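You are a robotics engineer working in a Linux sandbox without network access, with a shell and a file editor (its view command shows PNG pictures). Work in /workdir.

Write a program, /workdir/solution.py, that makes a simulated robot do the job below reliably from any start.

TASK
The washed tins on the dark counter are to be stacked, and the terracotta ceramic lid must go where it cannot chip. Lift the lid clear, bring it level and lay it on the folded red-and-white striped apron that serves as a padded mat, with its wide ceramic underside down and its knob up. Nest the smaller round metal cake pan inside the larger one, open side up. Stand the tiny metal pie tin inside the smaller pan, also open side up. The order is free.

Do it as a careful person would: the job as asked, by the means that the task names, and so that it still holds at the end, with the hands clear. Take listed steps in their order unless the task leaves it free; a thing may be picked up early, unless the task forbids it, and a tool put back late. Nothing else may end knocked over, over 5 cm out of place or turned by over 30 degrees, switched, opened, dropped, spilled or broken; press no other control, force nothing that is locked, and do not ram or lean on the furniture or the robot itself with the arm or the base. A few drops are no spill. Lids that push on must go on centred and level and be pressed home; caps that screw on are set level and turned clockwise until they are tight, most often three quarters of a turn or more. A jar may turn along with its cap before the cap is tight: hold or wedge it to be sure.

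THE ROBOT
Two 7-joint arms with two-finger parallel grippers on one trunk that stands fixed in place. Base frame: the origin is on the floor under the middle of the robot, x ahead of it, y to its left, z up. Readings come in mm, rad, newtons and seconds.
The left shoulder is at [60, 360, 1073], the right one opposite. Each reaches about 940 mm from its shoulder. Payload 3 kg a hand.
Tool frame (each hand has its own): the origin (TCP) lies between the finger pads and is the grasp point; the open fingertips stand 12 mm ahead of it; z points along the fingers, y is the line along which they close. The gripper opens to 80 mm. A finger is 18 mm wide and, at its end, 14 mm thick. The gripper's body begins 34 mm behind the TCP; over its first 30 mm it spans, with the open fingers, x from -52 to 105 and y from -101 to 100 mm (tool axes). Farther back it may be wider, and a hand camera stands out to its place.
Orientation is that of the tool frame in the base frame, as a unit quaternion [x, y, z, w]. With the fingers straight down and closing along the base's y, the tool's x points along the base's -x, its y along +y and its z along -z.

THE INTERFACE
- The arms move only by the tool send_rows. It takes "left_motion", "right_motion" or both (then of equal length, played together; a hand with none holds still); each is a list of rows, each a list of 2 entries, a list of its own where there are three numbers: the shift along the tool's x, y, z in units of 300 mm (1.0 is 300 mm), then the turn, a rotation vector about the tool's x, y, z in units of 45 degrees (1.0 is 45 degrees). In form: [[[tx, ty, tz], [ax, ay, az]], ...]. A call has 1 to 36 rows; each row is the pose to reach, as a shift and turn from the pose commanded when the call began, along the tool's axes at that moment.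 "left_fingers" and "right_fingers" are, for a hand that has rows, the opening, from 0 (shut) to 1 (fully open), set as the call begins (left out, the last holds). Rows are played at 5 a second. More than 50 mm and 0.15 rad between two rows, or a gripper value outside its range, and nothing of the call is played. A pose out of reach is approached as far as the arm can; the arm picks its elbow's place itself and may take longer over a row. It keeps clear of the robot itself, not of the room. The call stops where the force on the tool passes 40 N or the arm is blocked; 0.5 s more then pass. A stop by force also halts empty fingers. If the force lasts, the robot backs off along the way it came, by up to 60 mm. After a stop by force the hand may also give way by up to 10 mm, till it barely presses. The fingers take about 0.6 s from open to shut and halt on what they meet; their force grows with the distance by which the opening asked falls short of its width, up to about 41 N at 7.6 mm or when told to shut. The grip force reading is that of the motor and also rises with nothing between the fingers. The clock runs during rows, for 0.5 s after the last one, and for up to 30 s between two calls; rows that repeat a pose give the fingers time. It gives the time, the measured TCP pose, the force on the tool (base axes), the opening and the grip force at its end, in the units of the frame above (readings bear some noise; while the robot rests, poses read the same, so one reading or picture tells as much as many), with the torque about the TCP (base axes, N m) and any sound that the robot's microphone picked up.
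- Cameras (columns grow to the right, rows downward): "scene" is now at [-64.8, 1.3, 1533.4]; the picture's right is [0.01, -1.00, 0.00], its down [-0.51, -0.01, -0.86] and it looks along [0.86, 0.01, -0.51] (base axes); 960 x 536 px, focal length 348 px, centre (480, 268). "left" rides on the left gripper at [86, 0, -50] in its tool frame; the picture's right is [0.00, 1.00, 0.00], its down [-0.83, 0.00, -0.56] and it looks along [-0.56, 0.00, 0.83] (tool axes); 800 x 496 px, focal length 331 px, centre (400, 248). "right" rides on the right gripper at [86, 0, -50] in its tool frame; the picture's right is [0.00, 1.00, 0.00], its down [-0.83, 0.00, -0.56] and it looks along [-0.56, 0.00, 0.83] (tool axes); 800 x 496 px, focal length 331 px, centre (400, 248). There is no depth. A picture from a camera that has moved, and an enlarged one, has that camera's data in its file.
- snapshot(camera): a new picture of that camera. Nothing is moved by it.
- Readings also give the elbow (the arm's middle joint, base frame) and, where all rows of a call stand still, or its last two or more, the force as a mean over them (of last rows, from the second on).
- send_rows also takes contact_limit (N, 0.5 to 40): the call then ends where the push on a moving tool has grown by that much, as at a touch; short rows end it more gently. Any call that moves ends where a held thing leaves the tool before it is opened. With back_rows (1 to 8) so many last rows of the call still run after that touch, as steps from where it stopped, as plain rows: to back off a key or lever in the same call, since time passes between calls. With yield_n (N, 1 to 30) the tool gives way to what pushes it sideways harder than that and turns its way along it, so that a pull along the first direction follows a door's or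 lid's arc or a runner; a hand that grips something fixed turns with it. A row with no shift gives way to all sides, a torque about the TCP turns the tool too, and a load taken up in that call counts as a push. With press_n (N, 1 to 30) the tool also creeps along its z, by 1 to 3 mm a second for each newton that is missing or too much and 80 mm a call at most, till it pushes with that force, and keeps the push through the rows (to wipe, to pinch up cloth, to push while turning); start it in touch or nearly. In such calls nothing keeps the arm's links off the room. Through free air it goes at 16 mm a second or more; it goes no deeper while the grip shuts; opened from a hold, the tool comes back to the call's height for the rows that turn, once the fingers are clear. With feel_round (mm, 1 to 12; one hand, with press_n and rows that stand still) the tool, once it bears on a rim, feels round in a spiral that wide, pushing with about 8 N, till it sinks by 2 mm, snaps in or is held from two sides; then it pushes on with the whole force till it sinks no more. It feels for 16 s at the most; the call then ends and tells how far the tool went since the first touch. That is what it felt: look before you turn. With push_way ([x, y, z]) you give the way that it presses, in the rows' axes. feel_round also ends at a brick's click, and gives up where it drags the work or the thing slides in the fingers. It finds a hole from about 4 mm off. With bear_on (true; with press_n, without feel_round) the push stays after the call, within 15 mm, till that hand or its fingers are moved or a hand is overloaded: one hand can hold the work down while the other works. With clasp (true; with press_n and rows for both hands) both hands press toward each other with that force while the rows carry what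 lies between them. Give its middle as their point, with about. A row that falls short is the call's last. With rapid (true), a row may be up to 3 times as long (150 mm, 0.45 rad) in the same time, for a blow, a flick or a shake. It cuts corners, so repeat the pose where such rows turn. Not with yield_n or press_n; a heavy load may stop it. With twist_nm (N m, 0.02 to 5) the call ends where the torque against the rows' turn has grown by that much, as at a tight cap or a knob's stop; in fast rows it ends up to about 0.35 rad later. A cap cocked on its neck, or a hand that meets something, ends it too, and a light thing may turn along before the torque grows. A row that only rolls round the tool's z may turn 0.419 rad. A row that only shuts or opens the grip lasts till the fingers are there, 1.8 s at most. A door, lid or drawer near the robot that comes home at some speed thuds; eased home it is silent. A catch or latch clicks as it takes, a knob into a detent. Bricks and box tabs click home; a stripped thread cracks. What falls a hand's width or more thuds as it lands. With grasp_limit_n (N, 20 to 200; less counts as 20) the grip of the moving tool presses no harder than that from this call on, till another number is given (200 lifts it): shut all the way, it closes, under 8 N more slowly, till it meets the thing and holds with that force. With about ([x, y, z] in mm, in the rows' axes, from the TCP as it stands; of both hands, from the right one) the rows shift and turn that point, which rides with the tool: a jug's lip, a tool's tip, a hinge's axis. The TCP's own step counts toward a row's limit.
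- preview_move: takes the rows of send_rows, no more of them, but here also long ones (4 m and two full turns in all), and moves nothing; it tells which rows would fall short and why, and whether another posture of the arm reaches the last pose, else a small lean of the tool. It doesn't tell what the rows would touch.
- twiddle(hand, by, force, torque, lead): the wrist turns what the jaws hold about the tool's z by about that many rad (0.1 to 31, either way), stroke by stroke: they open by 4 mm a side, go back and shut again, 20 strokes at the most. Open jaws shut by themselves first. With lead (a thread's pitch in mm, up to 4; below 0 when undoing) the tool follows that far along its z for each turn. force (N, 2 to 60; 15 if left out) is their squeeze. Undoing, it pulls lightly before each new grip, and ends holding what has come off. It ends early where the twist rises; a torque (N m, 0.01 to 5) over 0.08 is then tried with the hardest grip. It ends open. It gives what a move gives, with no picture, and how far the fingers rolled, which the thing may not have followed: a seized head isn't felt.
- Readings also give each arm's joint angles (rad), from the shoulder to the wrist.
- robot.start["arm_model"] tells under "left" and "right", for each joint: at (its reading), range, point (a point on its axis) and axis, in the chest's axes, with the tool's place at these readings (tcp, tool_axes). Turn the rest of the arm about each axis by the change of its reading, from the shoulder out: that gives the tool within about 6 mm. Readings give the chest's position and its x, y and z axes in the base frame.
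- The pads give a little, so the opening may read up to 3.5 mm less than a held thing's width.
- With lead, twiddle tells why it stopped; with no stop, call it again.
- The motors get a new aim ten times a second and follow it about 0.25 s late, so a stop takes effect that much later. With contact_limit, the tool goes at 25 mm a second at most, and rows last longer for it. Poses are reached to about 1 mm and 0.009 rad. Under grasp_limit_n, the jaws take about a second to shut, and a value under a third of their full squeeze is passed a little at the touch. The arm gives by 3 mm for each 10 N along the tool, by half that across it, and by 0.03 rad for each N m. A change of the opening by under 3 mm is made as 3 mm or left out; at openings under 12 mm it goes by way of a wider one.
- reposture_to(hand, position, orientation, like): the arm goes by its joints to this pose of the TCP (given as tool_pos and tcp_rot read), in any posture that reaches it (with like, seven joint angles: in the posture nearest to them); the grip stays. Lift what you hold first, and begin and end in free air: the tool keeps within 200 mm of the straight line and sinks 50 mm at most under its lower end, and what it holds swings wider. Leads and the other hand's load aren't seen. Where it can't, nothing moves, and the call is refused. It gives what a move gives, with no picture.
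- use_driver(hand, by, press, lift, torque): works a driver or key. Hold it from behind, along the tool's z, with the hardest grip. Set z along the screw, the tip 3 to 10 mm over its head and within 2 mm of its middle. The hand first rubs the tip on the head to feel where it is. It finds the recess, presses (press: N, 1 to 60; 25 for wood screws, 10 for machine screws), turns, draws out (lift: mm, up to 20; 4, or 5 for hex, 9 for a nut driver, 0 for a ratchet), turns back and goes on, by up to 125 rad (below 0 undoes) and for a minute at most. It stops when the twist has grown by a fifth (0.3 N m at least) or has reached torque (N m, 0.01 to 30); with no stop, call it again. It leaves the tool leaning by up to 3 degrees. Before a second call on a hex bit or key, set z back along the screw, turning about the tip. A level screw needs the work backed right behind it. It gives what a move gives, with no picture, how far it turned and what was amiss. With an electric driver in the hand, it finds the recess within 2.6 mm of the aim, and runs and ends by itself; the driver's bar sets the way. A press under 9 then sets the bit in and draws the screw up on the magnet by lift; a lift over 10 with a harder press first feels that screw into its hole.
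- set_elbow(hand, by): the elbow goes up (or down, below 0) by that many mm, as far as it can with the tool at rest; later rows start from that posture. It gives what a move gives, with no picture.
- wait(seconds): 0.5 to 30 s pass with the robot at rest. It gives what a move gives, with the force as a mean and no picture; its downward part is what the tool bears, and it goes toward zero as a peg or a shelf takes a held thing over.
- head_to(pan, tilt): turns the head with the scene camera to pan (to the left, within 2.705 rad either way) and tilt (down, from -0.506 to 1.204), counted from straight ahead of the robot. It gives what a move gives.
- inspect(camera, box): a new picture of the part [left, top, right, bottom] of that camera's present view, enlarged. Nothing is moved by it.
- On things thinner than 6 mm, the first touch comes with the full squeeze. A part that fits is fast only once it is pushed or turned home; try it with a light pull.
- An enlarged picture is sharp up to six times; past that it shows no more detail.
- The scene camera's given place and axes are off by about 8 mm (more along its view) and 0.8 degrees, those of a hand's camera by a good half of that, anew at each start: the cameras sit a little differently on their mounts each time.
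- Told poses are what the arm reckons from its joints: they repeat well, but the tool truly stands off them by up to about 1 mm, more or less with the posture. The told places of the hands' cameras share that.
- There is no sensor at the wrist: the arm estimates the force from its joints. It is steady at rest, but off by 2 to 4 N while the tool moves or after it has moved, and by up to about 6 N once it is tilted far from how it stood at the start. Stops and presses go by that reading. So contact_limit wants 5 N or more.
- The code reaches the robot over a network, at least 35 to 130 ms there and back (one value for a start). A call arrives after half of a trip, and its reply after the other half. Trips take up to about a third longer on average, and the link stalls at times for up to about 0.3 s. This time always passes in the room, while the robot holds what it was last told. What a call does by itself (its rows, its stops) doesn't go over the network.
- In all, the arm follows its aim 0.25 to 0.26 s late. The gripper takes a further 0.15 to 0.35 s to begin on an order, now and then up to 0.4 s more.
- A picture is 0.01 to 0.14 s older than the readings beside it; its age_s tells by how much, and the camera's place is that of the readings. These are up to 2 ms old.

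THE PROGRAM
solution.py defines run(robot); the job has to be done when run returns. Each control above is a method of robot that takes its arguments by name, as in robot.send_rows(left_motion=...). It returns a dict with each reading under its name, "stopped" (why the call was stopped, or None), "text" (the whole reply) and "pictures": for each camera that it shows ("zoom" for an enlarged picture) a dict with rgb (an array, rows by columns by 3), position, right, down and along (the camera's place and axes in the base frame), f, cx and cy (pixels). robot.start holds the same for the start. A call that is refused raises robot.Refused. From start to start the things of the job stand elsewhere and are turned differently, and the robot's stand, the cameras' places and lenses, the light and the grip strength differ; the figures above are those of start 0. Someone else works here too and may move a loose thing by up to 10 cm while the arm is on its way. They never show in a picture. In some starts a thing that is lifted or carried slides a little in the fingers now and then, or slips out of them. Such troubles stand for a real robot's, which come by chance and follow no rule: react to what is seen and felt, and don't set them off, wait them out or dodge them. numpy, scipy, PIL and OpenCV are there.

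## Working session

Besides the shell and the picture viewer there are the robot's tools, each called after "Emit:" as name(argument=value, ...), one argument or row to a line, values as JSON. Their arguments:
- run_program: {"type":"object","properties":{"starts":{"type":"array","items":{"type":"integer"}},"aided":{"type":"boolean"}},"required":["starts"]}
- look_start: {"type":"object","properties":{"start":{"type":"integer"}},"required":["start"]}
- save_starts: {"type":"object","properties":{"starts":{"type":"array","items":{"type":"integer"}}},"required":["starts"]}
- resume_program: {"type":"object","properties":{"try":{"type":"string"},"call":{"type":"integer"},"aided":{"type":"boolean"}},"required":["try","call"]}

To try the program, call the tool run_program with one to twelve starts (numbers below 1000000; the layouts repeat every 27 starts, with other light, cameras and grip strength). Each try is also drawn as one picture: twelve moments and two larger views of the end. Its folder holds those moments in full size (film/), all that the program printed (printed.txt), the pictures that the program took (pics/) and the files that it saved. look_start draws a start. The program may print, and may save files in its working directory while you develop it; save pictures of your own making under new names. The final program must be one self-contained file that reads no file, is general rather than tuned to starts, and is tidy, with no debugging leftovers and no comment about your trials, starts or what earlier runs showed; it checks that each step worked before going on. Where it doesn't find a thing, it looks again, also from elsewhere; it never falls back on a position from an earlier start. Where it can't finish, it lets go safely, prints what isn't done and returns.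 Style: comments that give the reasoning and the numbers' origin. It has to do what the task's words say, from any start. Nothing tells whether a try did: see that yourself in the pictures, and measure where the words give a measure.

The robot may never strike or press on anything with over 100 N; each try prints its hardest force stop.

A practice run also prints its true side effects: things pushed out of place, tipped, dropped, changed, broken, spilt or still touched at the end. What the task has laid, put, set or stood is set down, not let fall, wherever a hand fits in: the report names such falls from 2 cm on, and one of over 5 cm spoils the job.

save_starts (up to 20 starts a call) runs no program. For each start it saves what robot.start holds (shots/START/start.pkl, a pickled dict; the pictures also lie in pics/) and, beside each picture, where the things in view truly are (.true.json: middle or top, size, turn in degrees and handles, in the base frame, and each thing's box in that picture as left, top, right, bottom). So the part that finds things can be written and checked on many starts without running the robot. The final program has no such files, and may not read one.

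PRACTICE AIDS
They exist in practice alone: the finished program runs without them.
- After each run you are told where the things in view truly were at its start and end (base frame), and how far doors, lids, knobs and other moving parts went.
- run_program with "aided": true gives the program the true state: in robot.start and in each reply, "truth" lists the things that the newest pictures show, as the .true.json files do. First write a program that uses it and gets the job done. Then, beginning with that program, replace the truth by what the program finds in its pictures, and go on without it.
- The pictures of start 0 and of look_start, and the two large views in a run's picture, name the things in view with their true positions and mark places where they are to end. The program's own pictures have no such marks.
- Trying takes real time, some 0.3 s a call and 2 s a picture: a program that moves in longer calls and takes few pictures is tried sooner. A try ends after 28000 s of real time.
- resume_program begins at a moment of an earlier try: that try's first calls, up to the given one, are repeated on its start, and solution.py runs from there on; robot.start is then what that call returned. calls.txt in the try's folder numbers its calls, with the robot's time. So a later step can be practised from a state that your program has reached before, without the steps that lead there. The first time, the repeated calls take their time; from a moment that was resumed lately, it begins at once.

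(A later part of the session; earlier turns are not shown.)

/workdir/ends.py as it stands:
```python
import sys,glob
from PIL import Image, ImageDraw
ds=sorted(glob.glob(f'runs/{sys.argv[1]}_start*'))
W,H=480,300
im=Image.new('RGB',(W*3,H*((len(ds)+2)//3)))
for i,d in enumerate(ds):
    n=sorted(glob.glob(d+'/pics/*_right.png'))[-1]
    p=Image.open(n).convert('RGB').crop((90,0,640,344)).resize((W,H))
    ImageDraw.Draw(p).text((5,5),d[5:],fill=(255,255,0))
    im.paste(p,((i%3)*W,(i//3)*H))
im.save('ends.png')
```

View /workdir/m100.png

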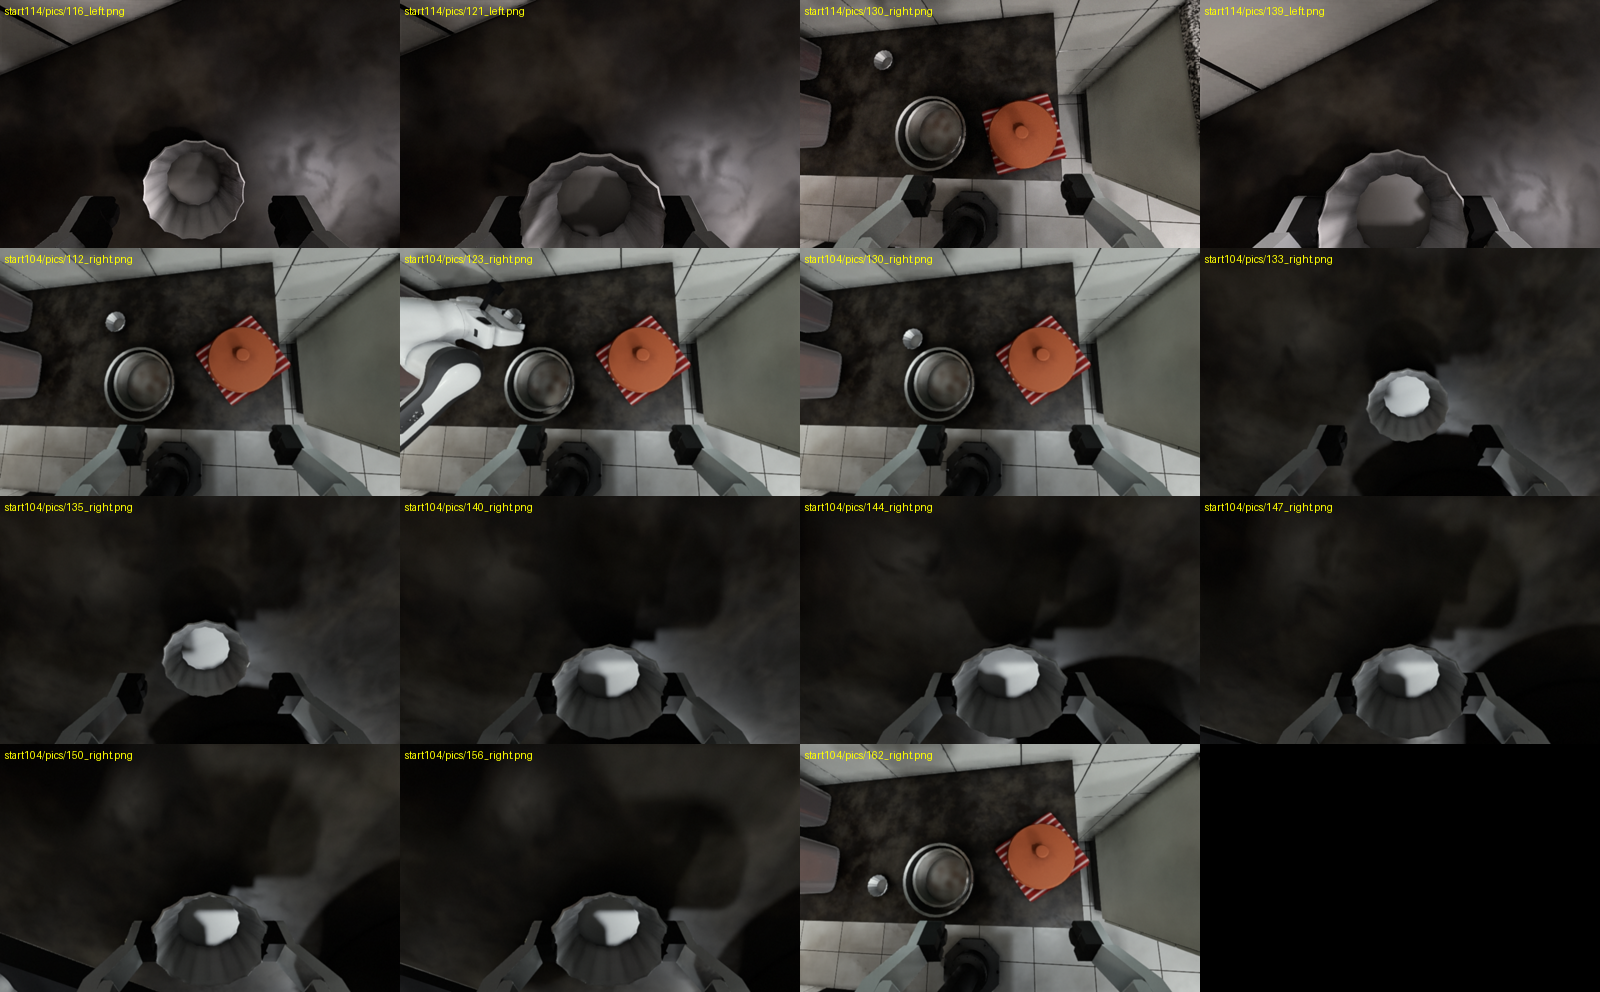

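Emit:
run_program(
  starts=[116,117,118,119,120,121,122,123,124,125,126,127],
)

```text
start 116: the program ran to its end; ended at 206 s after 157 calls; force stops 0; side effects: none; picture: runs/035_start116/film.png
truly, at the start (base frame, mm): filter lid middle [643.0, -154.0, 993.0], turned 0.0 degrees; folded apron middle [758.0, -394.0, 915.0], turned -101.0 degrees; small cake pan middle [593.0, 53.0, 931.0], turned -171.0 degrees; empty pie tin middle [837.0, 62.0, 917.0], turned -160.0 degrees; dirty pan top [593.0, 53.0, 909.0], turned -171.0 degrees; cocoa tub lid middle [680.0, 331.0, 1086.0], turned 0.0 degrees; cocoa tub middle [680.0, 331.0, 996.0], turned 0.0 degrees; brown macaron drawer middle [899.0, -422.0, 1273.0], slid to 0.0 (shut 0.0, open 115.0); yellow macaron drawer middle [899.0, -294.0, 1273.0], slid to 0.0 (shut 0.0, open 115.0); orange butterfly drawer middle [899.0, -422.0, 1358.0], slid to 0.0 (shut 0.0, open 115.0); pink macaron drawer middle [899.0, -38.0, 1273.0], slid to 0.0 (shut 0.0, open 115.0); purple butterfly drawer middle [899.0, -294.0, 1358.0], slid to 0.0 (shut 0.0, open 115.0); green leaf drawer middle [899.0, -38.0, 1358.0], slid to 0.0 (shut 0.0, open 115.0); round cake pan middle [640.0, -154.0, 936.0], turned 0.0 degrees; green macaron drawer middle [899.0, -166.0, 1273.0], slid to 0.0 (shut 0.0, open 115.0); lid middle [900.0, 411.0, 1260.0], turned -70.0 degrees
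truly, at the end (base frame, mm): filter lid middle [755.0, -393.0, 952.0], turned 0.0 degrees; folded apron middle [758.0, -394.0, 915.0], turned -101.0 degrees; small cake pan middle [647.0, -159.0, 935.0], turned -174.0 degrees; round pan top [639.0, -153.0, 909.0], turned 0.0 degrees; empty pie tin middle [648.0, -158.0, 925.0], turned -143.0 degrees; dirty pan top [647.0, -159.0, 913.0], turned -174.0 degrees; cocoa tub lid middle [680.0, 331.0, 1086.0], turned 0.0 degrees; brown macaron drawer middle [899.0, -422.0, 1273.0], slid to 0.0 (shut 0.0, open 115.0); orange butterfly drawer middle [899.0, -422.0, 1358.0], slid to 0.0 (shut 0.0, open 115.0); yellow macaron drawer middle [899.0, -294.0, 1273.0], slid to 0.0 (shut 0.0, open 115.0); purple butterfly drawer middle [899.0, -294.0, 1358.0], slid to 0.0 (shut 0.0, open 115.0); cocoa tub middle [680.0, 331.0, 996.0], turned 0.0 degrees; pink macaron drawer middle [899.0, -38.0, 1273.0], slid to 0.0 (shut 0.0, open 115.0); green leaf drawer middle [899.0, -38.0, 1358.0], slid to 0.0 (shut 0.0, open 115.0); green macaron drawer middle [899.0, -166.0, 1273.0], slid to 0.0 (shut 0.0, open 115.0); brown leaf drawer middle [899.0, -166.0, 1358.0], slid to 0.0 (shut 0.0, open 115.0)
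truly, parts that move: brown macaron drawer slides from 0 (shut) to 115 (open) mm: 0 at the start, 0 to 0 on the way, 0 at the end; yellow macaron drawer slides from 0 (shut) to 115 (open) mm: 0 at the start, 0 to 0 on the way, 0 at the end; orange butterfly drawer slides from 0 (shut) to 115 (open) mm: 0 at the start, 0 to 0 on the way, 0 at the end; pink macaron drawer slides from 0 (shut) to 115 (open) mm: 0 at the start, 0 to 0 on the way, 0 at the end; purple butterfly drawer slides from 0 (shut) to 115 (open) mm: 0 at the start, 0 to 0 on the way, 0 at the end; green leaf drawer slides from 0 (shut) to 115 (open) mm: 0 at the start, 0 to 0 on the way, 0 at the end; green macaron drawer slides from 0 (shut) to 115 (open) mm: 0 at the start, 0 to 0 on the way, 0 at the end; brown leaf drawer slides from 0 (shut) to 115 (open) mm: 0 at the start, 0 to 0 on the way, 0 at the end
Done: the lid lies on the apron, and the pans and the tin are nested.

start 117: the program ran to its end; ended at 209 s after 153 calls; force stops 0; side effects: none; picture: runs/035_start117/film.png
truly, at the start (base frame, mm): filter lid middle [643.0, -97.0, 993.0], turned 0.0 degrees; folded apron middle [655.0, -392.0, 915.0], turned 81.0 degrees; small cake pan middle [646.0, 136.0, 931.0], turned 107.0 degrees; empty pie tin middle [811.0, 160.0, 917.0], turned 47.0 degrees; dirty pan top [646.0, 136.0, 909.0], turned 107.0 degrees; cocoa tub lid middle [680.0, 388.0, 1086.0], turned 0.0 degrees; cocoa tub middle [680.0, 388.0, 996.0], turned 0.0 degrees; round cake pan middle [640.0, -97.0, 936.0], turned 0.0 degrees; pink macaron drawer middle [899.0, 12.0, 1273.0], slid to 0.0 (shut 0.0, open 115.0); oats tub lid middle [705.0, 583.0, 1076.0], turned 0.0 degrees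; green leaf drawer middle [899.0, 12.0, 1358.0], slid to 0.0 (shut 0.0, open 115.0); yellow macaron drawer middle [899.0, -244.0, 1273.0], slid to 0.0 (shut 0.0, open 115.0); cinnamon jar middle [900.0, 468.0, 1180.0], turned -70.0 degrees; brown macaron drawer middle [899.0, -372.0, 1273.0], slid to 0.0 (shut 0.0, open 115.0); guava paste tub lid middle [910.0, 453.0, 1091.0], turned 0.0 degrees; purple butterfly drawer middle [899.0, -244.0, 1358.0], slid to 0.0 (shut 0.0, open 115.0)
truly, at the end (base frame, mm): filter lid middle [654.0, -389.0, 952.0], turned -14.0 degrees; folded apron middle [655.0, -392.0, 915.0], turned 81.0 degrees; small cake pan middle [642.0, -100.0, 935.0], turned 97.0 degrees; round pan top [636.0, -95.0, 909.0], turned 0.0 degrees; empty pie tin middle [644.0, -100.0, 925.0], turned 39.0 degrees; dirty pan top [642.0, -100.0, 913.0], turned 97.0 degrees; cocoa tub lid middle [680.0, 388.0, 1086.0], turned 0.0 degrees; brown macaron drawer middle [899.0, -372.0, 1273.0], slid to 0.0 (shut 0.0, open 115.0); orange butterfly drawer middle [899.0, -372.0, 1358.0], slid to 0.0 (shut 0.0, open 115.0); pink macaron drawer middle [899.0, 12.0, 1273.0], slid to 0.0 (shut 0.0, open 115.0); yellow macaron drawer middle [899.0, -244.0, 1273.0], slid to 0.0 (shut 0.0, open 115.0); green leaf drawer middle [899.0, 12.0, 1358.0], slid to 0.0 (shut 0.0, open 115.0); purple butterfly drawer middle [899.0, -244.0, 1358.0], slid to 0.0 (shut 0.0, open 115.0); cocoa tub middle [680.0, 388.0, 996.0], turned 0.0 degrees; green macaron drawer middle [899.0, -116.0, 1273.0], slid to 0.0 (shut 0.0, open 115.0); brown leaf drawer middle [899.0, -116.0, 1358.0], slid to 0.0 (shut 0.0, open 115.0)
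truly, parts that move: pink macaron drawer slides from 0 (shut) to 115 (open) mm: 0 at the start, 0 to 0 on the way, 0 at the end; green leaf drawer slides from 0 (shut) to 115 (open) mm: 0 at the start, 0 to 0 on the way, 0 at the end; yellow macaron drawer slides from 0 (shut) to 115 (open) mm: 0 at the start, 0 to 0 on the way, 0 at the end; brown macaron drawer slides from 0 (shut) to 115 (open) mm: 0 at the start, 0 to 0 on the way, 0 at the end; purple butterfly drawer slides from 0 (shut) to 115 (open) mm: 0 at the start, 0 to 0 on the way, 0 at the end; green macaron drawer slides from 0 (shut) to 115 (open) mm: 0 at the start, 0 to 0 on the way, 0 at the end; orange butterfly drawer slides from 0 (shut) to 115 (open) mm: 0 at the start, 0 to 0 on the way, 0 at the end; brown leaf drawer slides from 0 (shut) to 115 (open) mm: 0 at the start, 0 to 0 on the way, 0 at the end
Done: the lid lies on the apron, and the pans and the tin are nested.

start 118: the program ran to its end; ended at 200 s after 137 calls; force stops 0; side effects: none; picture: runs/035_start118/film.png
truly, at the start (base frame, mm): filter lid middle [643.0, -153.0, 993.0], turned 0.0 degrees; folded apron middle [682.0, -432.0, 915.0], turned 107.0 degrees; small cake pan middle [599.0, 123.0, 931.0], turned -10.0 degrees; empty pie tin middle [795.0, 183.0, 917.0], turned 34.0 degrees; dirty pan top [599.0, 123.0, 909.0], turned -10.0 degrees; cocoa tub lid middle [680.0, 332.0, 1086.0], turned 0.0 degrees; cocoa tub middle [680.0, 332.0, 996.0], turned 0.0 degrees; yellow macaron drawer middle [899.0, -294.0, 1273.0], slid to 0.0 (shut 0.0, open 115.0); brown macaron drawer middle [899.0, -422.0, 1273.0], slid to 0.0 (shut 0.0, open 115.0); round cake pan middle [640.0, -153.0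, 936.0], turned 0.0 degrees; green macaron drawer middle [899.0, -166.0, 1273.0], slid to 0.0 (shut 0.0, open 115.0); oats tub lid middle [705.0, 527.0, 1076.0], turned 0.0 degrees; pink macaron drawer middle [899.0, -38.0, 1273.0], slid to 0.0 (shut 0.0, open 115.0); cinnamon jar middle [900.0, 412.0, 1180.0], turned -70.0 degrees; guava paste tub lid middle [910.0, 397.0, 1091.0], turned 0.0 degrees; matchbox middle [560.0, 507.0, 914.0], turned 8.0 degrees
truly, at the end (base frame, mm): filter lid middle [683.0, -428.0, 952.0], turned -13.0 degrees; folded apron middle [682.0, -432.0, 915.0], turned 107.0 degrees; small cake pan middle [643.0, -153.0, 935.0], turned -14.0 degrees; round pan top [635.0, -151.0, 909.0], turned 0.0 degrees; empty pie tin middle [643.0, -153.0, 925.0], turned 20.0 degrees; dirty pan top [643.0, -153.0, 913.0], turned -14.0 degrees; cocoa tub lid middle [680.0, 332.0, 1086.0], turned 0.0 degrees; brown macaron drawer middle [899.0, -422.0, 1273.0], slid to 0.0 (shut 0.0, open 115.0); yellow macaron drawer middle [899.0, -294.0, 1273.0], slid to 0.0 (shut 0.0, open 115.0); cocoa tub middle [680.0, 332.0, 996.0], turned 0.0 degrees; pink macaron drawer middle [899.0, -38.0, 1273.0], slid to 0.0 (shut 0.0, open 115.0); green macaron drawer middle [899.0, -166.0, 1273.0], slid to 0.0 (shut 0.0, open 115.0); oats tub lid middle [705.0, 527.0, 1076.0], turned 0.0 degrees
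truly, parts that move: yellow macaron drawer slides from 0 (shut) to 115 (open) mm: 0 at the start, 0 to 0 on the way, 0 at the end; brown macaron drawer slides from 0 (shut) to 115 (open) mm: 0 at the start, 0 to 0 on the way, 0 at the end; green macaron drawer slides from 0 (shut) to 115 (open) mm: 0 at the start, 0 to 0 on the way, 0 at the end; pink macaron drawer slides from 0 (shut) to 115 (open) mm: 0 at the start, 0 to 0 on the way, 0 at the end; counter middle drawer slides from 0 (shut) to 330 (open) mm: 0 at the start, 0 to 0 on the way, 0 at the end; counter right drawer slides from 0 (shut) to 330 (open) mm: 0 at the start, 0 to 0 on the way, 0 at the end
Done: the lid lies on the apron, and the pans and the tin are nested.

start 119: the program ran to its end; ended at 235 s after 168 calls; force stops 0; side effects: none; picture: runs/035_start119/film.png
truly, at the start (base frame, mm): filter lid middle [643.0, -113.0, 993.0], turned 0.0 degrees; folded apron middle [821.0, -378.0, 915.0], turned -165.0 degrees; small cake pan middle [774.0, 131.0, 931.0], turned 86.0 degrees; empty pie tin middle [881.0, -25.0, 917.0], turned 157.0 degrees; dirty pan top [774.0, 131.0, 909.0], turned 86.0 degrees; cocoa tub lid middle [680.0, 372.0, 1086.0], turned 0.0 degrees; cocoa tub middle [680.0, 372.0, 996.0], turned 0.0 degrees; round cake pan middle [640.0, -113.0, 936.0], turned 0.0 degrees; cinnamon jar middle [900.0, 452.0, 1180.0], turned -70.0 degrees; guava paste tub lid middle [910.0, 437.0, 1091.0], turned 0.0 degrees; pink macaron drawer middle [899.0, 12.0, 1273.0], slid to 0.0 (shut 0.0, open 115.0); oats tub lid middle [705.0, 567.0, 1076.0], turned 0.0 degrees; guava paste tub middle [910.0, 437.0, 999.0], turned 0.0 degrees; green leaf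 drawer middle [899.0, 12.0, 1358.0], slid to 0.0 (shut 0.0, open 115.0); oats tub middle [705.0, 567.0, 991.0], turned 0.0 degrees; yellow macaron drawer middle [899.0, -244.0, 1273.0], slid to 0.0 (shut 0.0, open 115.0)
truly, at the end (base frame, mm): filter lid middle [816.0, -376.0, 952.0], turned -12.0 degrees; folded apron middle [821.0, -378.0, 915.0], turned -165.0 degrees; small cake pan middle [647.0, -115.0, 935.0], turned 71.0 degrees; round pan top [637.0, -111.0, 909.0], turned 0.0 degrees; empty pie tin middle [648.0, -113.0, 925.0], turned 173.0 degrees; dirty pan top [647.0, -115.0, 913.0], turned 71.0 degrees; cocoa tub lid middle [680.0, 372.0, 1086.0], turned 0.0 degrees; brown macaron drawer middle [899.0, -372.0, 1273.0], slid to 0.0 (shut 0.0, open 115.0); yellow macaron drawer middle [899.0, -244.0, 1273.0], slid to 0.0 (shut 0.0, open 115.0); pink macaron drawer middle [899.0, 12.0, 1273.0], slid to 0.0 (shut 0.0, open 115.0); green leaf drawer middle [899.0, 12.0, 1358.0], slid to 0.0 (shut 0.0, open 115.0); cocoa tub middle [680.0, 372.0, 996.0], turned 0.0 degrees; green macaron drawer middle [899.0, -116.0, 1273.0], slid to 0.0 (shut 0.0, open 115.0); brown leaf drawer middle [899.0, -116.0, 1358.0], slid to 0.0 (shut 0.0, open 115.0); cinnamon jar middle [900.0, 452.0, 1180.0], turned -70.0 degrees
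truly, parts that move: pink macaron drawer slides from 0 (shut) to 115 (open) mm: 0 at the start, 0 to 0 on the way, 0 at the end; green leaf drawer slides from 0 (shut) to 115 (open) mm: 0 at the start, 0 to 0 on the way, 0 at the end; yellow macaron drawer slides from 0 (shut) to 115 (open) mm: 0 at the start, 0 to 0 on the way, 0 at the end; green macaron drawer slides from 0 (shut) to 115 (open) mm: 0 at the start, 0 to 0 on the way, 0 at the end; brown leaf drawer slides from 0 (shut) to 115 (open) mm: 0 at the start, 0 to 0 on the way, 0 at the end; counter middle drawer slides from 0 (shut) to 330 (open) mm: 0 at the start, 0 to 0 on the way, 0 at the end; counter right drawer slides from 0 (shut) to 330 (open) mm: 0 at the start, 0 to 0 on the way, 0 at the end; brown macaron drawer slides from 0 (shut) to 115 (open) mm: 0 at the start, 0 to 0 on the way, 0 at the end
Done: the lid lies on the apron, and the pans and the tin are nested.

start 120: the program ran to its end; ended at 237 s after 162 calls; force stops 0; side effects: none; picture: runs/035_start120/film.png
truly, at the start (base frame, mm): filter lid middle [609.0, -170.0, 993.0], turned 0.0 degrees; folded apron middle [657.0, -473.0, 915.0], turned 85.0 degrees; small cake pan middle [601.0, 108.0, 931.0], turned 20.0 degrees; empty pie tin middle [834.0, 192.0, 917.0], turned -53.0 degrees; dirty pan top [601.0, 108.0, 909.0], turned 20.0 degrees; cocoa tub lid middle [646.0, 315.0, 1086.0], turned 0.0 degrees; cocoa tub middle [646.0, 315.0, 996.0], turned 0.0 degrees; yellow macaron drawer middle [899.0, -344.0, 1273.0], slid to 0.0 (shut 0.0, open 115.0); round cake pan middle [606.0, -170.0, 936.0], turned 0.0 degrees; green macaron drawer middle [899.0, -216.0, 1273.0], slid to 0.0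 (shut 0.0, open 115.0); purple butterfly drawer middle [899.0, -344.0, 1358.0], slid to 0.0 (shut 0.0, open 115.0); brown leaf drawer middle [899.0, -216.0, 1358.0], slid to 0.0 (shut 0.0, open 115.0); pink macaron drawer middle [899.0, -88.0, 1273.0], slid to 0.0 (shut 0.0, open 115.0); lid middle [866.0, 395.0, 1260.0], turned -70.0 degrees; cinnamon jar middle [866.0, 395.0, 1180.0], turned -70.0 degrees; guava paste tub lid middle [876.0, 380.0, 1091.0], turned 0.0 degrees
truly, at the end (base frame, mm): filter lid middle [660.0, -469.0, 952.0], turned -64.0 degrees; folded apron middle [657.0, -473.0, 915.0], turned 85.0 degrees; small cake pan middle [608.0, -170.0, 935.0], turned 20.0 degrees; round pan top [601.0, -167.0, 909.0], turned 0.0 degrees; empty pie tin middle [609.0, -171.0, 925.0], turned -61.0 degrees; dirty pan top [608.0, -170.0, 913.0], turned 20.0 degrees; cocoa tub lid middle [646.0, 315.0, 1086.0], turned 0.0 degrees; yellow macaron drawer middle [899.0, -344.0, 1273.0], slid to 0.0 (shut 0.0, open 115.0); brown macaron drawer middle [899.0, -472.0, 1273.0], slid to 0.0 (shut 0.0, open 115.0); purple butterfly drawer middle [899.0, -344.0, 1358.0], slid to 0.0 (shut 0.0, open 115.0); orange butterfly drawer middle [899.0, -472.0, 1358.0], slid to 0.0 (shut 0.0, open 115.0); cocoa tub middle [646.0, 315.0, 996.0], turned 0.0 degrees; red heart drawer middle [899.0, -344.0, 1443.0], slid to 0.0 (shut 0.0, open 115.0); white heart drawer middle [899.0, -472.0, 1443.0], slid to 0.0 (shut 0.0, open 115.0); green macaron drawer middle [899.0, -216.0, 1273.0], slid to 0.0 (shut 0.0, open 115.0); brown leaf drawer middle [899.0, -216.0, 1358.0], slid to 0.0 (shut 0.0, open 115.0)
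truly, parts that move: yellow macaron drawer slides from 0 (shut) to 115 (open) mm: 0 at the start, 0 to 0 on the way, 0 at the end; green macaron drawer slides from 0 (shut) to 115 (open) mm: 0 at the start, 0 to 0 on the way, 0 at the end; purple butterfly drawer slides from 0 (shut) to 115 (open) mm: 0 at the start, 0 to 0 on the way, 0 at the end; brown leaf drawer slides from 0 (shut) to 115 (open) mm: 0 at the start, 0 to 0 on the way, 0 at the end; pink macaron drawer slides from 0 (shut) to 115 (open) mm: 0 at the start, 0 to 0 on the way, 0 at the end; red heart drawer slides from 0 (shut) to 115 (open) mm: 0 at the start, 0 to 0 on the way, 0 at the end; white heart drawer slides from 0 (shut) to 115 (open) mm: 0 at the start, 0 to 0 on the way, 0 at the end; blue star drawer slides from 0 (shut) to 115 (open) mm: 0 at the start, 0 to 0 on the way, 0 at the end
Done: the lid lies on the apron, and the pans and the tin are nested.

start 121: the program ran to its end; ended at 264 s after 177 calls; force stops 0; side effects: none; picture: runs/035_start121/film.png
truly, at the start (base frame, mm): filter lid middle [670.0, -70.0, 993.0], turned 0.0 degrees; folded apron middle [740.0, -345.0, 915.0], turned -67.0 degrees; small cake pan middle [617.0, 182.0, 931.0], turned -167.0 degrees; empty pie tin middle [854.0, 269.0, 917.0], turned -180.0 degrees; dirty pan top [617.0, 182.0, 909.0], turned -167.0 degrees; cocoa tub lid middle [707.0, 415.0, 1086.0], turned 0.0 degrees; round cake pan middle [667.0, -70.0, 936.0], turned 0.0 degrees; cocoa tub middle [707.0, 415.0, 996.0], turned 0.0 degrees; pink macaron drawer middle [899.0, 12.0, 1273.0], slid to 0.0 (shut 0.0, open 115.0); yellow macaron drawer middle [899.0, -244.0, 1273.0], slid to 0.0 (shut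 0.0, open 115.0); green macaron drawer middle [899.0, -116.0, 1273.0], slid to 0.0 (shut 0.0, open 115.0); cinnamon jar middle [927.0, 495.0, 1180.0], turned -70.0 degrees; lid middle [927.0, 495.0, 1260.0], turned -70.0 degrees; guava paste tub lid middle [937.0, 480.0, 1091.0], turned 0.0 degrees; oats tub lid middle [732.0, 610.0, 1076.0], turned 0.0 degrees
truly, at the end (base frame, mm): filter lid middle [739.0, -344.0, 952.0], turned -12.0 degrees; folded apron middle [740.0, -345.0, 915.0], turned -67.0 degrees; small cake pan middle [674.0, -74.0, 935.0], turned 176.0 degrees; round pan top [666.0, -69.0, 909.0], turned 0.0 degrees; empty pie tin middle [675.0, -76.0, 925.0], turned -157.0 degrees; dirty pan top [674.0, -74.0, 913.0], turned 176.0 degrees; brown macaron drawer middle [899.0, -372.0, 1273.0], slid to 0.0 (shut 0.0, open 115.0); cocoa tub lid middle [707.0, 415.0, 1086.0], turned 0.0 degrees; yellow macaron drawer middle [899.0, -244.0, 1273.0], slid to 0.0 (shut 0.0, open 115.0); pink macaron drawer middle [899.0, 12.0, 1273.0], slid to 0.0 (shut 0.0, open 115.0); cocoa tub middle [707.0, 415.0, 996.0], turned 0.0 degrees; green macaron drawer middle [899.0, -116.0, 1273.0], slid to 0.0 (shut 0.0, open 115.0)
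truly, parts that move: pink macaron drawer slides from 0 (shut) to 115 (open) mm: 0 at the start, 0 to 0 on the way, 0 at the end; yellow macaron drawer slides from 0 (shut) to 115 (open) mm: 0 at the start, 0 to 0 on the way, 0 at the end; green macaron drawer slides from 0 (shut) to 115 (open) mm: 0 at the start, 0 to 0 on the way, 0 at the end; counter middle drawer slides from 0 (shut) to 330 (open) mm: 0 at the start, 0 to 0 on the way, 0 at the end; counter right drawer slides from 0 (shut) to 330 (open) mm: 0 at the start, 0 to 0 on the way, 0 at the end; brown macaron drawer slides from 0 (shut) to 115 (open) mm: 0 at the start, 0 to 0 on the way, 0 at the end
Setback: the small pan is no longer where it was
Setback: the pie tin slipped out of the fingers
Done: the lid lies on the apron, and the pans and the tin are nested.

start 122: the program ran to its end; ended at 247 s after 168 calls; force stops 0; side effects: none; picture: runs/035_start122/film.png
truly, at the start (base frame, mm): filter lid middle [643.0, -198.0, 993.0], turned 0.0 degrees; folded apron middle [787.0, -480.0, 915.0], turned -81.0 degrees; small cake pan middle [643.0, 52.0, 931.0], turned -78.0 degrees; empty pie tin middle [850.0, -208.0, 917.0], turned -168.0 degrees; dirty pan top [643.0, 52.0, 909.0], turned -78.0 degrees; cocoa tub lid middle [680.0, 287.0, 1086.0], turned 0.0 degrees; cocoa tub middle [680.0, 287.0, 996.0], turned 0.0 degrees; round cake pan middle [640.0, -198.0, 936.0], turned 0.0 degrees
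truly, at the end (base frame, mm): filter lid middle [784.0, -476.0, 952.0], turned -12.0 degrees; folded apron middle [787.0, -480.0, 915.0], turned -81.0 degrees; small cake pan middle [643.0, -200.0, 935.0], turned -91.0 degrees; round pan top [638.0, -195.0, 909.0], turned 0.0 degrees; empty pie tin middle [642.0, -198.0, 925.0], turned 172.0 degrees; dirty pan top [643.0, -200.0, 913.0], turned -91.0 degrees; cocoa tub lid middle [680.0, 287.0, 1086.0], turned 0.0 degrees; yellow macaron drawer middle [899.0, -344.0, 1273.0], slid to 0.0 (shut 0.0, open 115.0); brown macaron drawer middle [899.0, -472.0, 1273.0], slid to 0.0 (shut 0.0, open 115.0); purple butterfly drawer middle [899.0, -344.0, 1358.0], slid to 0.0 (shut 0.0, open 115.0); orange butterfly drawer middle [899.0, -472.0, 1358.0], slid to 0.0 (shut 0.0, open 115.0); cocoa tub middle [680.0, 287.0, 996.0], turned 0.0 degrees; red heart drawer middle [899.0, -344.0, 1443.0], slid to 0.0 (shut 0.0, open 115.0); white heart drawer middle [899.0, -472.0, 1443.0], slid to 0.0 (shut 0.0, open 115.0); green macaron drawer middle [899.0, -216.0, 1273.0], slid to 0.0 (shut 0.0, open 115.0); brown leaf drawer middle [899.0, -216.0, 1358.0], slid to 0.0 (shut 0.0, open 115.0)
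truly, parts that move: pink macaron drawer slides from 0 (shut) to 115 (open) mm: 0 at the start, 0 to 0 on the way, 0 at the end; green leaf drawer slides from 0 (shut) to 115 (open) mm: 0 at the start, 0 to 0 on the way, 0 at the end; gold star drawer slides from 0 (shut) to 115 (open) mm: 0 at the start, 0 to 0 on the way, 0 at the end; yellow macaron drawer slides from 0 (shut) to 115 (open) mm: 0 at the start, 0 to 0 on the way, 0 at the end; purple butterfly drawer slides from 0 (shut) to 115 (open) mm: 0 at the start, 0 to 0 on the way, 0 at the end; green macaron drawer slides from 0 (shut) to 115 (open) mm: 0 at the start, 0 to 0 on the way, 0 at the end; red heart drawer slides from 0 (shut) to 115 (open) mm: 0 at the start, 0 to 0 on the way, 0 at the end; brown leaf drawer slides from 0 (shut) to 115 (open) mm: 0 at the start, 0 to 0 on the way, 0 at the end
Done: the lid lies on the apron, and the pans and the tin are nested.

start 123: the program ran to its end; ended at 216 s after 159 calls; force stops 0; side effects: none; picture: runs/035_start123/film.png
truly, at the start (base frame, mm): filter lid middle [643.0, -168.0, 993.0], turned 0.0 degrees; folded apron middle [863.0, -430.0, 915.0], turned -19.0 degrees; small cake pan middle [584.0, 97.0, 931.0], turned -21.0 degrees; empty pie tin middle [812.0, 14.0, 917.0], turned 131.0 degrees; dirty pan top [584.0, 97.0, 909.0], turned -21.0 degrees; cocoa tub lid middle [680.0, 317.0, 1086.0], turned 0.0 degrees; round cake pan middle [640.0, -168.0, 936.0], turned 0.0 degrees; pink macaron drawer middle [899.0, -38.0, 1273.0], slid to 0.0 (shut 0.0, open 115.0); green leaf drawer middle [899.0, -38.0, 1358.0], slid to 0.0 (shut 0.0, open 115.0); cocoa tub middle [680.0, 317.0, 996.0], turned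 0.0 degrees; gold star drawer middle [899.0, -38.0, 1443.0], slid to 0.0 (shut 0.0, open 115.0); green macaron drawer middle [899.0, -166.0, 1273.0], slid to 0.0 (shut 0.0, open 115.0); brown leaf drawer middle [899.0, -166.0, 1358.0], slid to 0.0 (shut 0.0, open 115.0)
truly, at the end (base frame, mm): filter lid middle [860.0, -425.0, 952.0], turned -11.0 degrees; folded apron middle [863.0, -430.0, 915.0], turned -18.0 degrees; small cake pan middle [642.0, -169.0, 935.0], turned -20.0 degrees; round pan top [635.0, -166.0, 909.0], turned 0.0 degrees; empty pie tin middle [642.0, -171.0, 925.0], turned 125.0 degrees; dirty pan top [642.0, -169.0, 913.0], turned -20.0 degrees; cocoa tub lid middle [680.0, 317.0, 1086.0], turned 0.0 degrees; brown macaron drawer middle [899.0, -422.0, 1273.0], slid to 0.0 (shut 0.0, open 115.0); orange butterfly drawer middle [899.0, -422.0, 1358.0], slid to 0.0 (shut 0.0, open 115.0); yellow macaron drawer middle [899.0, -294.0, 1273.0], slid to 0.0 (shut 0.0, open 115.0); purple butterfly drawer middle [899.0, -294.0, 1358.0], slid to 0.0 (shut 0.0, open 115.0); cocoa tub middle [680.0, 317.0, 996.0], turned 0.0 degrees; white heart drawer middle [899.0, -422.0, 1443.0], slid to 0.0 (shut 0.0, open 115.0); red heart drawer middle [899.0, -294.0, 1443.0], slid to 0.0 (shut 0.0, open 115.0); pink macaron drawer middle [899.0, -38.0, 1273.0], slid to 0.0 (shut 0.0, open 115.0); green leaf drawer middle [899.0, -38.0, 1358.0], slid to 0.0 (shut 0.0, open 115.0)
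truly, parts that move: pink macaron drawer slides from 0 (shut) to 115 (open) mm: 0 at the start, 0 to 0 on the way, 0 at the end; green leaf drawer slides from 0 (shut) to 115 (open) mm: 0 at the start, 0 to 0 on the way, 0 at the end; gold star drawer slides from 0 (shut) to 115 (open) mm: 0 at the start, 0 to 0 on the way, 0 at the end; green macaron drawer slides from 0 (shut) to 115 (open) mm: 0 at the start, 0 to 0 on the way, 0 at the end; brown leaf drawer slides from 0 (shut) to 115 (open) mm: 0 at the start, 0 to 0 on the way, 0 at the end; brown macaron drawer slides from 0 (shut) to 115 (open) mm: 0 at the start, 0 to 0 on the way, 0 at the end; yellow macaron drawer slides from 0 (shut) to 115 (open) mm: 0 at the start, 0 to 0 on the way, 0 at the end; orange butterfly drawer slides from 0 (shut) to 115 (open) mm: 0 at the start, 0 to 0 on the way, 0 at the end
Done: the lid lies on the apron, and the pans and the tin are nested.

start 124: the program ran to its end; ended at 216 s after 165 calls; force stops 0; side effects: none; picture: runs/035_start124/film.png
truly, at the start (base frame, mm): filter lid middle [643.0, -169.0, 993.0], turned 0.0 degrees; folded apron middle [597.0, -434.0, 915.0], turned 6.0 degrees; small cake pan middle [611.0, 75.0, 931.0], turned -156.0 degrees; empty pie tin middle [835.0, -166.0, 917.0], turned 32.0 degrees; dirty pan top [611.0, 75.0, 909.0], turned -156.0 degrees; cocoa tub lid middle [680.0, 316.0, 1086.0], turned 0.0 degrees; cocoa tub middle [680.0, 316.0, 996.0], turned 0.0 degrees; round cake pan middle [640.0, -169.0, 936.0], turned 0.0 degrees; pink macaron drawer middle [899.0, -38.0, 1273.0], slid to 0.0 (shut 0.0, open 115.0); green leaf drawer middle [899.0, -38.0, 1358.0], slid to 0.0 (shut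 0.0, open 115.0); yellow macaron drawer middle [899.0, -294.0, 1273.0], slid to 0.0 (shut 0.0, open 115.0)
truly, at the end (base frame, mm): filter lid middle [598.0, -431.0, 952.0], turned -13.0 degrees; folded apron middle [597.0, -434.0, 915.0], turned 6.0 degrees; small cake pan middle [643.0, -170.0, 935.0], turned -160.0 degrees; round pan top [636.0, -167.0, 909.0], turned 1.0 degrees; empty pie tin middle [643.0, -171.0, 925.0], turned 66.0 degrees; dirty pan top [643.0, -170.0, 913.0], turned -160.0 degrees; cocoa tub lid middle [680.0, 316.0, 1086.0], turned 0.0 degrees; brown macaron drawer middle [899.0, -422.0, 1273.0], slid to 0.0 (shut 0.0, open 115.0); orange butterfly drawer middle [899.0, -422.0, 1358.0], slid to 0.0 (shut 0.0, open 115.0); yellow macaron drawer middle [899.0, -294.0, 1273.0], slid to 0.0 (shut 0.0, open 115.0); purple butterfly drawer middle [899.0, -294.0, 1358.0], slid to 0.0 (shut 0.0, open 115.0); white heart drawer middle [899.0, -422.0, 1443.0], slid to 0.0 (shut 0.0, open 115.0); cocoa tub middle [680.0, 316.0, 996.0], turned 0.0 degrees; red heart drawer middle [899.0, -294.0, 1443.0], slid to 0.0 (shut 0.0, open 115.0); pink macaron drawer middle [899.0, -38.0, 1273.0], slid to 0.0 (shut 0.0, open 115.0); green leaf drawer middle [899.0, -38.0, 1358.0], slid to 0.0 (shut 0.0, open 115.0)
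truly, parts that move: pink macaron drawer slides from 0 (shut) to 115 (open) mm: 0 at the start, 0 to 0 on the way, 0 at the end; green leaf drawer slides from 0 (shut) to 115 (open) mm: 0 at the start, 0 to 0 on the way, 0 at the end; yellow macaron drawer slides from 0 (shut) to 115 (open) mm: 0 at the start, 0 to 0 on the way, 0 at the end; gold star drawer slides from 0 (shut) to 115 (open) mm: 0 at the start, 0 to 0 on the way, 0 at the end; brown macaron drawer slides from 0 (shut) to 115 (open) mm: 0 at the start, 0 to 0 on the way, 0 at the end; orange butterfly drawer slides from 0 (shut) to 115 (open) mm: 0 at the start, 0 to 0 on the way, 0 at the end; purple butterfly drawer slides from 0 (shut) to 115 (open) mm: 0 at the start, 0 to 0 on the way, 0 at the end; white heart drawer slides from 0 (shut) to 115 (open) mm: 0 at the start, 0 to 0 on the way, 0 at the end
Done: the lid lies on the apron, and the pans and the tin are nested.

start 125: the program ran to its end; ended at 218 s after 153 calls; force stops 0; side effects: none; picture: runs/035_start125/film.png
truly, at the start (base frame, mm): filter lid middle [643.0, -107.0, 993.0], turned 0.0 degrees; folded apron middle [839.0, -375.0, 915.0], turned -5.0 degrees; small cake pan middle [614.0, 127.0, 931.0], turned 150.0 degrees; empty pie tin middle [826.0, -8.0, 917.0], turned 98.0 degrees; dirty pan top [614.0, 127.0, 909.0], turned 150.0 degrees; cocoa tub lid middle [680.0, 378.0, 1086.0], turned 0.0 degrees; cocoa tub middle [680.0, 378.0, 996.0], turned 0.0 degrees; yellow macaron drawer middle [899.0, -244.0, 1273.0], slid to 0.0 (shut 0.0, open 115.0); round cake pan middle [640.0, -107.0, 936.0], turned 0.0 degrees; pink macaron drawer middle [899.0, 12.0, 1273.0], slid to 0.0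 (shut 0.0, open 115.0); oats tub lid middle [705.0, 573.0, 1076.0], turned 0.0 degrees; green macaron drawer middle [899.0, -116.0, 1273.0], slid to 0.0 (shut 0.0, open 115.0); cinnamon jar middle [900.0, 458.0, 1180.0], turned -70.0 degrees; guava paste tub lid middle [910.0, 443.0, 1091.0], turned 0.0 degrees; oats tub middle [705.0, 573.0, 991.0], turned 0.0 degrees; matchbox middle [560.0, 553.0, 914.0], turned 8.0 degrees
truly, at the end (base frame, mm): filter lid middle [838.0, -373.0, 952.0], turned -12.0 degrees; folded apron middle [839.0, -375.0, 915.0], turned -5.0 degrees; small cake pan middle [645.0, -109.0, 935.0], turned 131.0 degrees; round pan top [638.0, -105.0, 909.0], turned 0.0 degrees; empty pie tin middle [647.0, -110.0, 925.0], turned 94.0 degrees; dirty pan top [645.0, -109.0, 913.0], turned 131.0 degrees; cocoa tub lid middle [680.0, 378.0, 1086.0], turned 0.0 degrees; pink macaron drawer middle [899.0, 12.0, 1273.0], slid to 0.0 (shut 0.0, open 115.0); yellow macaron drawer middle [899.0, -244.0, 1273.0], slid to 0.0 (shut 0.0, open 115.0); cocoa tub middle [680.0, 378.0, 996.0], turned 0.0 degrees; green macaron drawer middle [899.0, -116.0, 1273.0], slid to 0.0 (shut 0.0, open 115.0)
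truly, parts that move: yellow macaron drawer slides from 0 (shut) to 115 (open) mm: 0 at the start, 0 to 0 on the way, 0 at the end; pink macaron drawer slides from 0 (shut) to 115 (open) mm: 0 at the start, 0 to 0 on the way, 0 at the end; green macaron drawer slides from 0 (shut) to 115 (open) mm: 0 at the start, 0 to 0 on the way, 0 at the end; counter middle drawer slides from 0 (shut) to 330 (open) mm: 0 at the start, 0 to 0 on the way, 0 at the end; counter right drawer slides from 0 (shut) to 330 (open) mm: 0 at the start, 0 to 0 on the way, 0 at the end
Done: the lid lies on the apron, and the pans and the tin are nested.

start 126: the program ran to its end; ended at 218 s after 158 calls; force stops 0; side effects: none; picture: runs/035_start126/film.png
truly, at the start (base frame, mm): filter lid middle [675.0, -170.0, 993.0], turned 0.0 degrees; folded apron middle [646.0, -414.0, 915.0], turned 99.0 degrees; small cake pan middle [713.0, 58.0, 931.0], turned 109.0 degrees; empty pie tin middle [898.0, 40.0, 917.0], turned 31.0 degrees; dirty pan top [713.0, 58.0, 909.0], turned 109.0 degrees; yellow macaron drawer middle [899.0, -344.0, 1273.0], slid to 0.0 (shut 0.0, open 115.0); cocoa tub lid middle [712.0, 315.0, 1086.0], turned 0.0 degrees; green macaron drawer middle [899.0, -216.0, 1273.0], slid to 0.0 (shut 0.0, open 115.0); cocoa tub middle [712.0, 315.0, 996.0], turned 0.0 degrees; round cake pan middle [672.0, -170.0, 936.0], turned 0.0 degrees; pink macaron drawer middle [899.0, -88.0, 1273.0], slid to 0.0 (shut 0.0, open 115.0)
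truly, at the end (base frame, mm): filter lid middle [644.0, -412.0, 952.0], turned 0.0 degrees; folded apron middle [646.0, -414.0, 915.0], turned 99.0 degrees; small cake pan middle [670.0, -181.0, 935.0], turned 92.0 degrees; round pan top [663.0, -176.0, 909.0], turned 1.0 degrees; empty pie tin middle [668.0, -179.0, 925.0], turned 31.0 degrees; dirty pan top [670.0, -181.0, 913.0], turned 92.0 degrees; cocoa tub lid middle [712.0, 315.0, 1086.0], turned 0.0 degrees; yellow macaron drawer middle [899.0, -344.0, 1273.0], slid to 0.0 (shut 0.0, open 115.0); brown macaron drawer middle [899.0, -472.0, 1273.0], slid to 0.0 (shut 0.0, open 115.0); cocoa tub middle [712.0, 315.0, 996.0], turned 0.0 degrees; green macaron drawer middle [899.0, -216.0, 1273.0], slid to 0.0 (shut 0.0, open 115.0); pink macaron drawer middle [899.0, -88.0, 1273.0], slid to 0.0 (shut 0.0, open 115.0); oats tub lid middle [737.0, 510.0, 1076.0], turned 0.0 degrees; cinnamon jar middle [932.0, 395.0, 1180.0], turned -70.0 degrees; round cake pan middle [663.0, -176.0, 936.0], turned 1.0 degrees
truly, parts that move: yellow macaron drawer slides from 0 (shut) to 115 (open) mm: 0 at the start, 0 to 0 on the way, 0 at the end; green macaron drawer slides from 0 (shut) to 115 (open) mm: 0 at the start, 0 to 0 on the way, 0 at the end; pink macaron drawer slides from 0 (shut) to 115 (open) mm: 0 at the start, 0 to 0 on the way, 0 at the end; counter middle drawer slides from 0 (shut) to 330 (open) mm: 0 at the start, 0 to 0 on the way, 0 at the end; counter right drawer slides from 0 (shut) to 330 (open) mm: 0 at the start, 0 to 0 on the way, 0 at the end; brown macaron drawer slides from 0 (shut) to 115 (open) mm: 0 at the start, 0 to 0 on the way, 0 at the end
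Setback: the small pan is no longer where it was
Done: the lid lies on the apron, and the pans and the tin are nested.

start 127: the program ran to its end; ended at 246 s after 181 calls; force stops 0; side effects: none; picture: runs/035_start127/film.png
truly, at the start (base frame, mm): filter lid middle [665.0, -120.0, 993.0], turned 0.0 degrees; folded apron middle [871.0, -403.0, 915.0], turned -15.0 degrees; small cake pan middle [671.0, 133.0, 931.0], turned -7.0 degrees; empty pie tin middle [902.0, -138.0, 917.0], turned -75.0 degrees; dirty pan top [671.0, 133.0, 909.0], turned -7.0 degrees; cocoa tub lid middle [702.0, 365.0, 1086.0], turned 0.0 degrees; yellow macaron drawer middle [899.0, -294.0, 1273.0], slid to 0.0 (shut 0.0, open 115.0); cocoa tub middle [702.0, 365.0, 996.0], turned 0.0 degrees; round cake pan middle [662.0, -120.0, 936.0], turned 0.0 degrees; pink macaron drawer middle [899.0, -38.0, 1273.0], slid to 0.0 (shut 0.0, open 115.0); green macaron drawer middle [899.0, -166.0, 1273.0], slid to 0.0 (shut 0.0, open 115.0); purple butterfly drawer middle [899.0, -294.0, 1358.0], slid to 0.0 (shut 0.0, open 115.0); green leaf drawer middle [899.0, -38.0, 1358.0], slid to 0.0 (shut 0.0, open 115.0); brown leaf drawer middle [899.0, -166.0, 1358.0], slid to 0.0 (shut 0.0, open 115.0); red heart drawer middle [899.0, -294.0, 1443.0], slid to 0.0 (shut 0.0, open 115.0); cinnamon jar middle [922.0, 445.0, 1180.0], turned -70.0 degrees
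truly, at the end (base frame, mm): filter lid middle [869.0, -398.0, 952.0], turned -12.0 degrees; folded apron middle [871.0, -403.0, 915.0], turned -15.0 degrees; small cake pan middle [665.0, -120.0, 935.0], turned -11.0 degrees; round pan top [657.0, -117.0, 909.0], turned 0.0 degrees; empty pie tin middle [667.0, -121.0, 925.0], turned -71.0 degrees; dirty pan top [665.0, -120.0, 913.0], turned -11.0 degrees; cocoa tub lid middle [702.0, 365.0, 1086.0], turned 0.0 degrees; brown macaron drawer middle [899.0, -422.0, 1273.0], slid to 0.0 (shut 0.0, open 115.0); orange butterfly drawer middle [899.0, -422.0, 1358.0], slid to 0.0 (shut 0.0, open 115.0); yellow macaron drawer middle [899.0, -294.0, 1273.0], slid to 0.0 (shut 0.0, open 115.0); purple butterfly drawer middle [899.0, -294.0, 1358.0], slid to 0.0 (shut 0.0, open 115.0); white heart drawer middle [899.0, -422.0, 1443.0], slid to 0.0 (shut 0.0, open 115.0); red heart drawer middle [899.0, -294.0, 1443.0], slid to 0.0 (shut 0.0, open 115.0); cocoa tub middle [702.0, 365.0, 996.0], turned 0.0 degrees; pink macaron drawer middle [899.0, -38.0, 1273.0], slid to 0.0 (shut 0.0, open 115.0); green leaf drawer middle [899.0, -38.0, 1358.0], slid to 0.0 (shut 0.0, open 115.0)
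truly, parts that move: yellow macaron drawer slides from 0 (shut) to 115 (open) mm: 0 at the start, 0 to 0 on the way, 0 at the end; pink macaron drawer slides from 0 (shut) to 115 (open) mm: 0 at the start, 0 to 0 on the way, 0 at the end; green macaron drawer slides from 0 (shut) to 115 (open) mm: 0 at the start, 0 to 0 on the way, 0 at the end; purple butterfly drawer slides from 0 (shut) to 115 (open) mm: 0 at the start, 0 to 0 on the way, 0 at the end; green leaf drawer slides from 0 (shut) to 115 (open) mm: 0 at the start, 0 to 0 on the way, 0 at the end; brown leaf drawer slides from 0 (shut) to 115 (open) mm: 0 at the start, 0 to 0 on the way, 0 at the end; red heart drawer slides from 0 (shut) to 115 (open) mm: 0 at the start, 0 to 0 on the way, 0 at the end; white heart drawer slides from 0 (shut) to 115 (open) mm: 0 at the start, 0 to 0 on the way, 0 at the end
Setback: the pie tin is no longer where it was
Done: the lid lies on the apron, and the pans and the tin are nested.
```

```bash
cd /workdir && md5sum solution.py runs/034_start104/solution.py runs/035_start127/solution.py && python3 ends.py 035 && cat runs/03[45]_start*/printed.txt | sort | uniq -c; tail -12 solution.py
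```

```text
6510414896fada62f540cabfeff97ee4  solution.py
6510414896fada62f540cabfeff97ee4  runs/034_start104/solution.py
6510414896fada62f540cabfeff97ee4  runs/035_start127/solution.py
     24 Done: the lid lies on the apron, and the pans and the tin are nested.
      1 Setback: no clear way for the pie tin
      4 Setback: the pie tin is no longer where it was
      2 Setback: the pie tin slipped out of the fingers
      4 Setback: the small pan is no longer where it was
        end = max((backed(arm.pose, DRAW_OFF), hover_over(shape, arm.pose)),
                  key=lambda end: min(TIGHT, self.rehearse(arm).straight(end, arm.width, THINGS).gap))
        arm.play(arm.line(arm.pose, end, 6))


def run(robot):
    job = Job(robot)
    job.work()
    for shape in job.undone:
        print("Not done:", STEPS[shape])
    if not job.undone:
        print("Done: the lid lies on the apron, and the pans and the tin are nested.")
```

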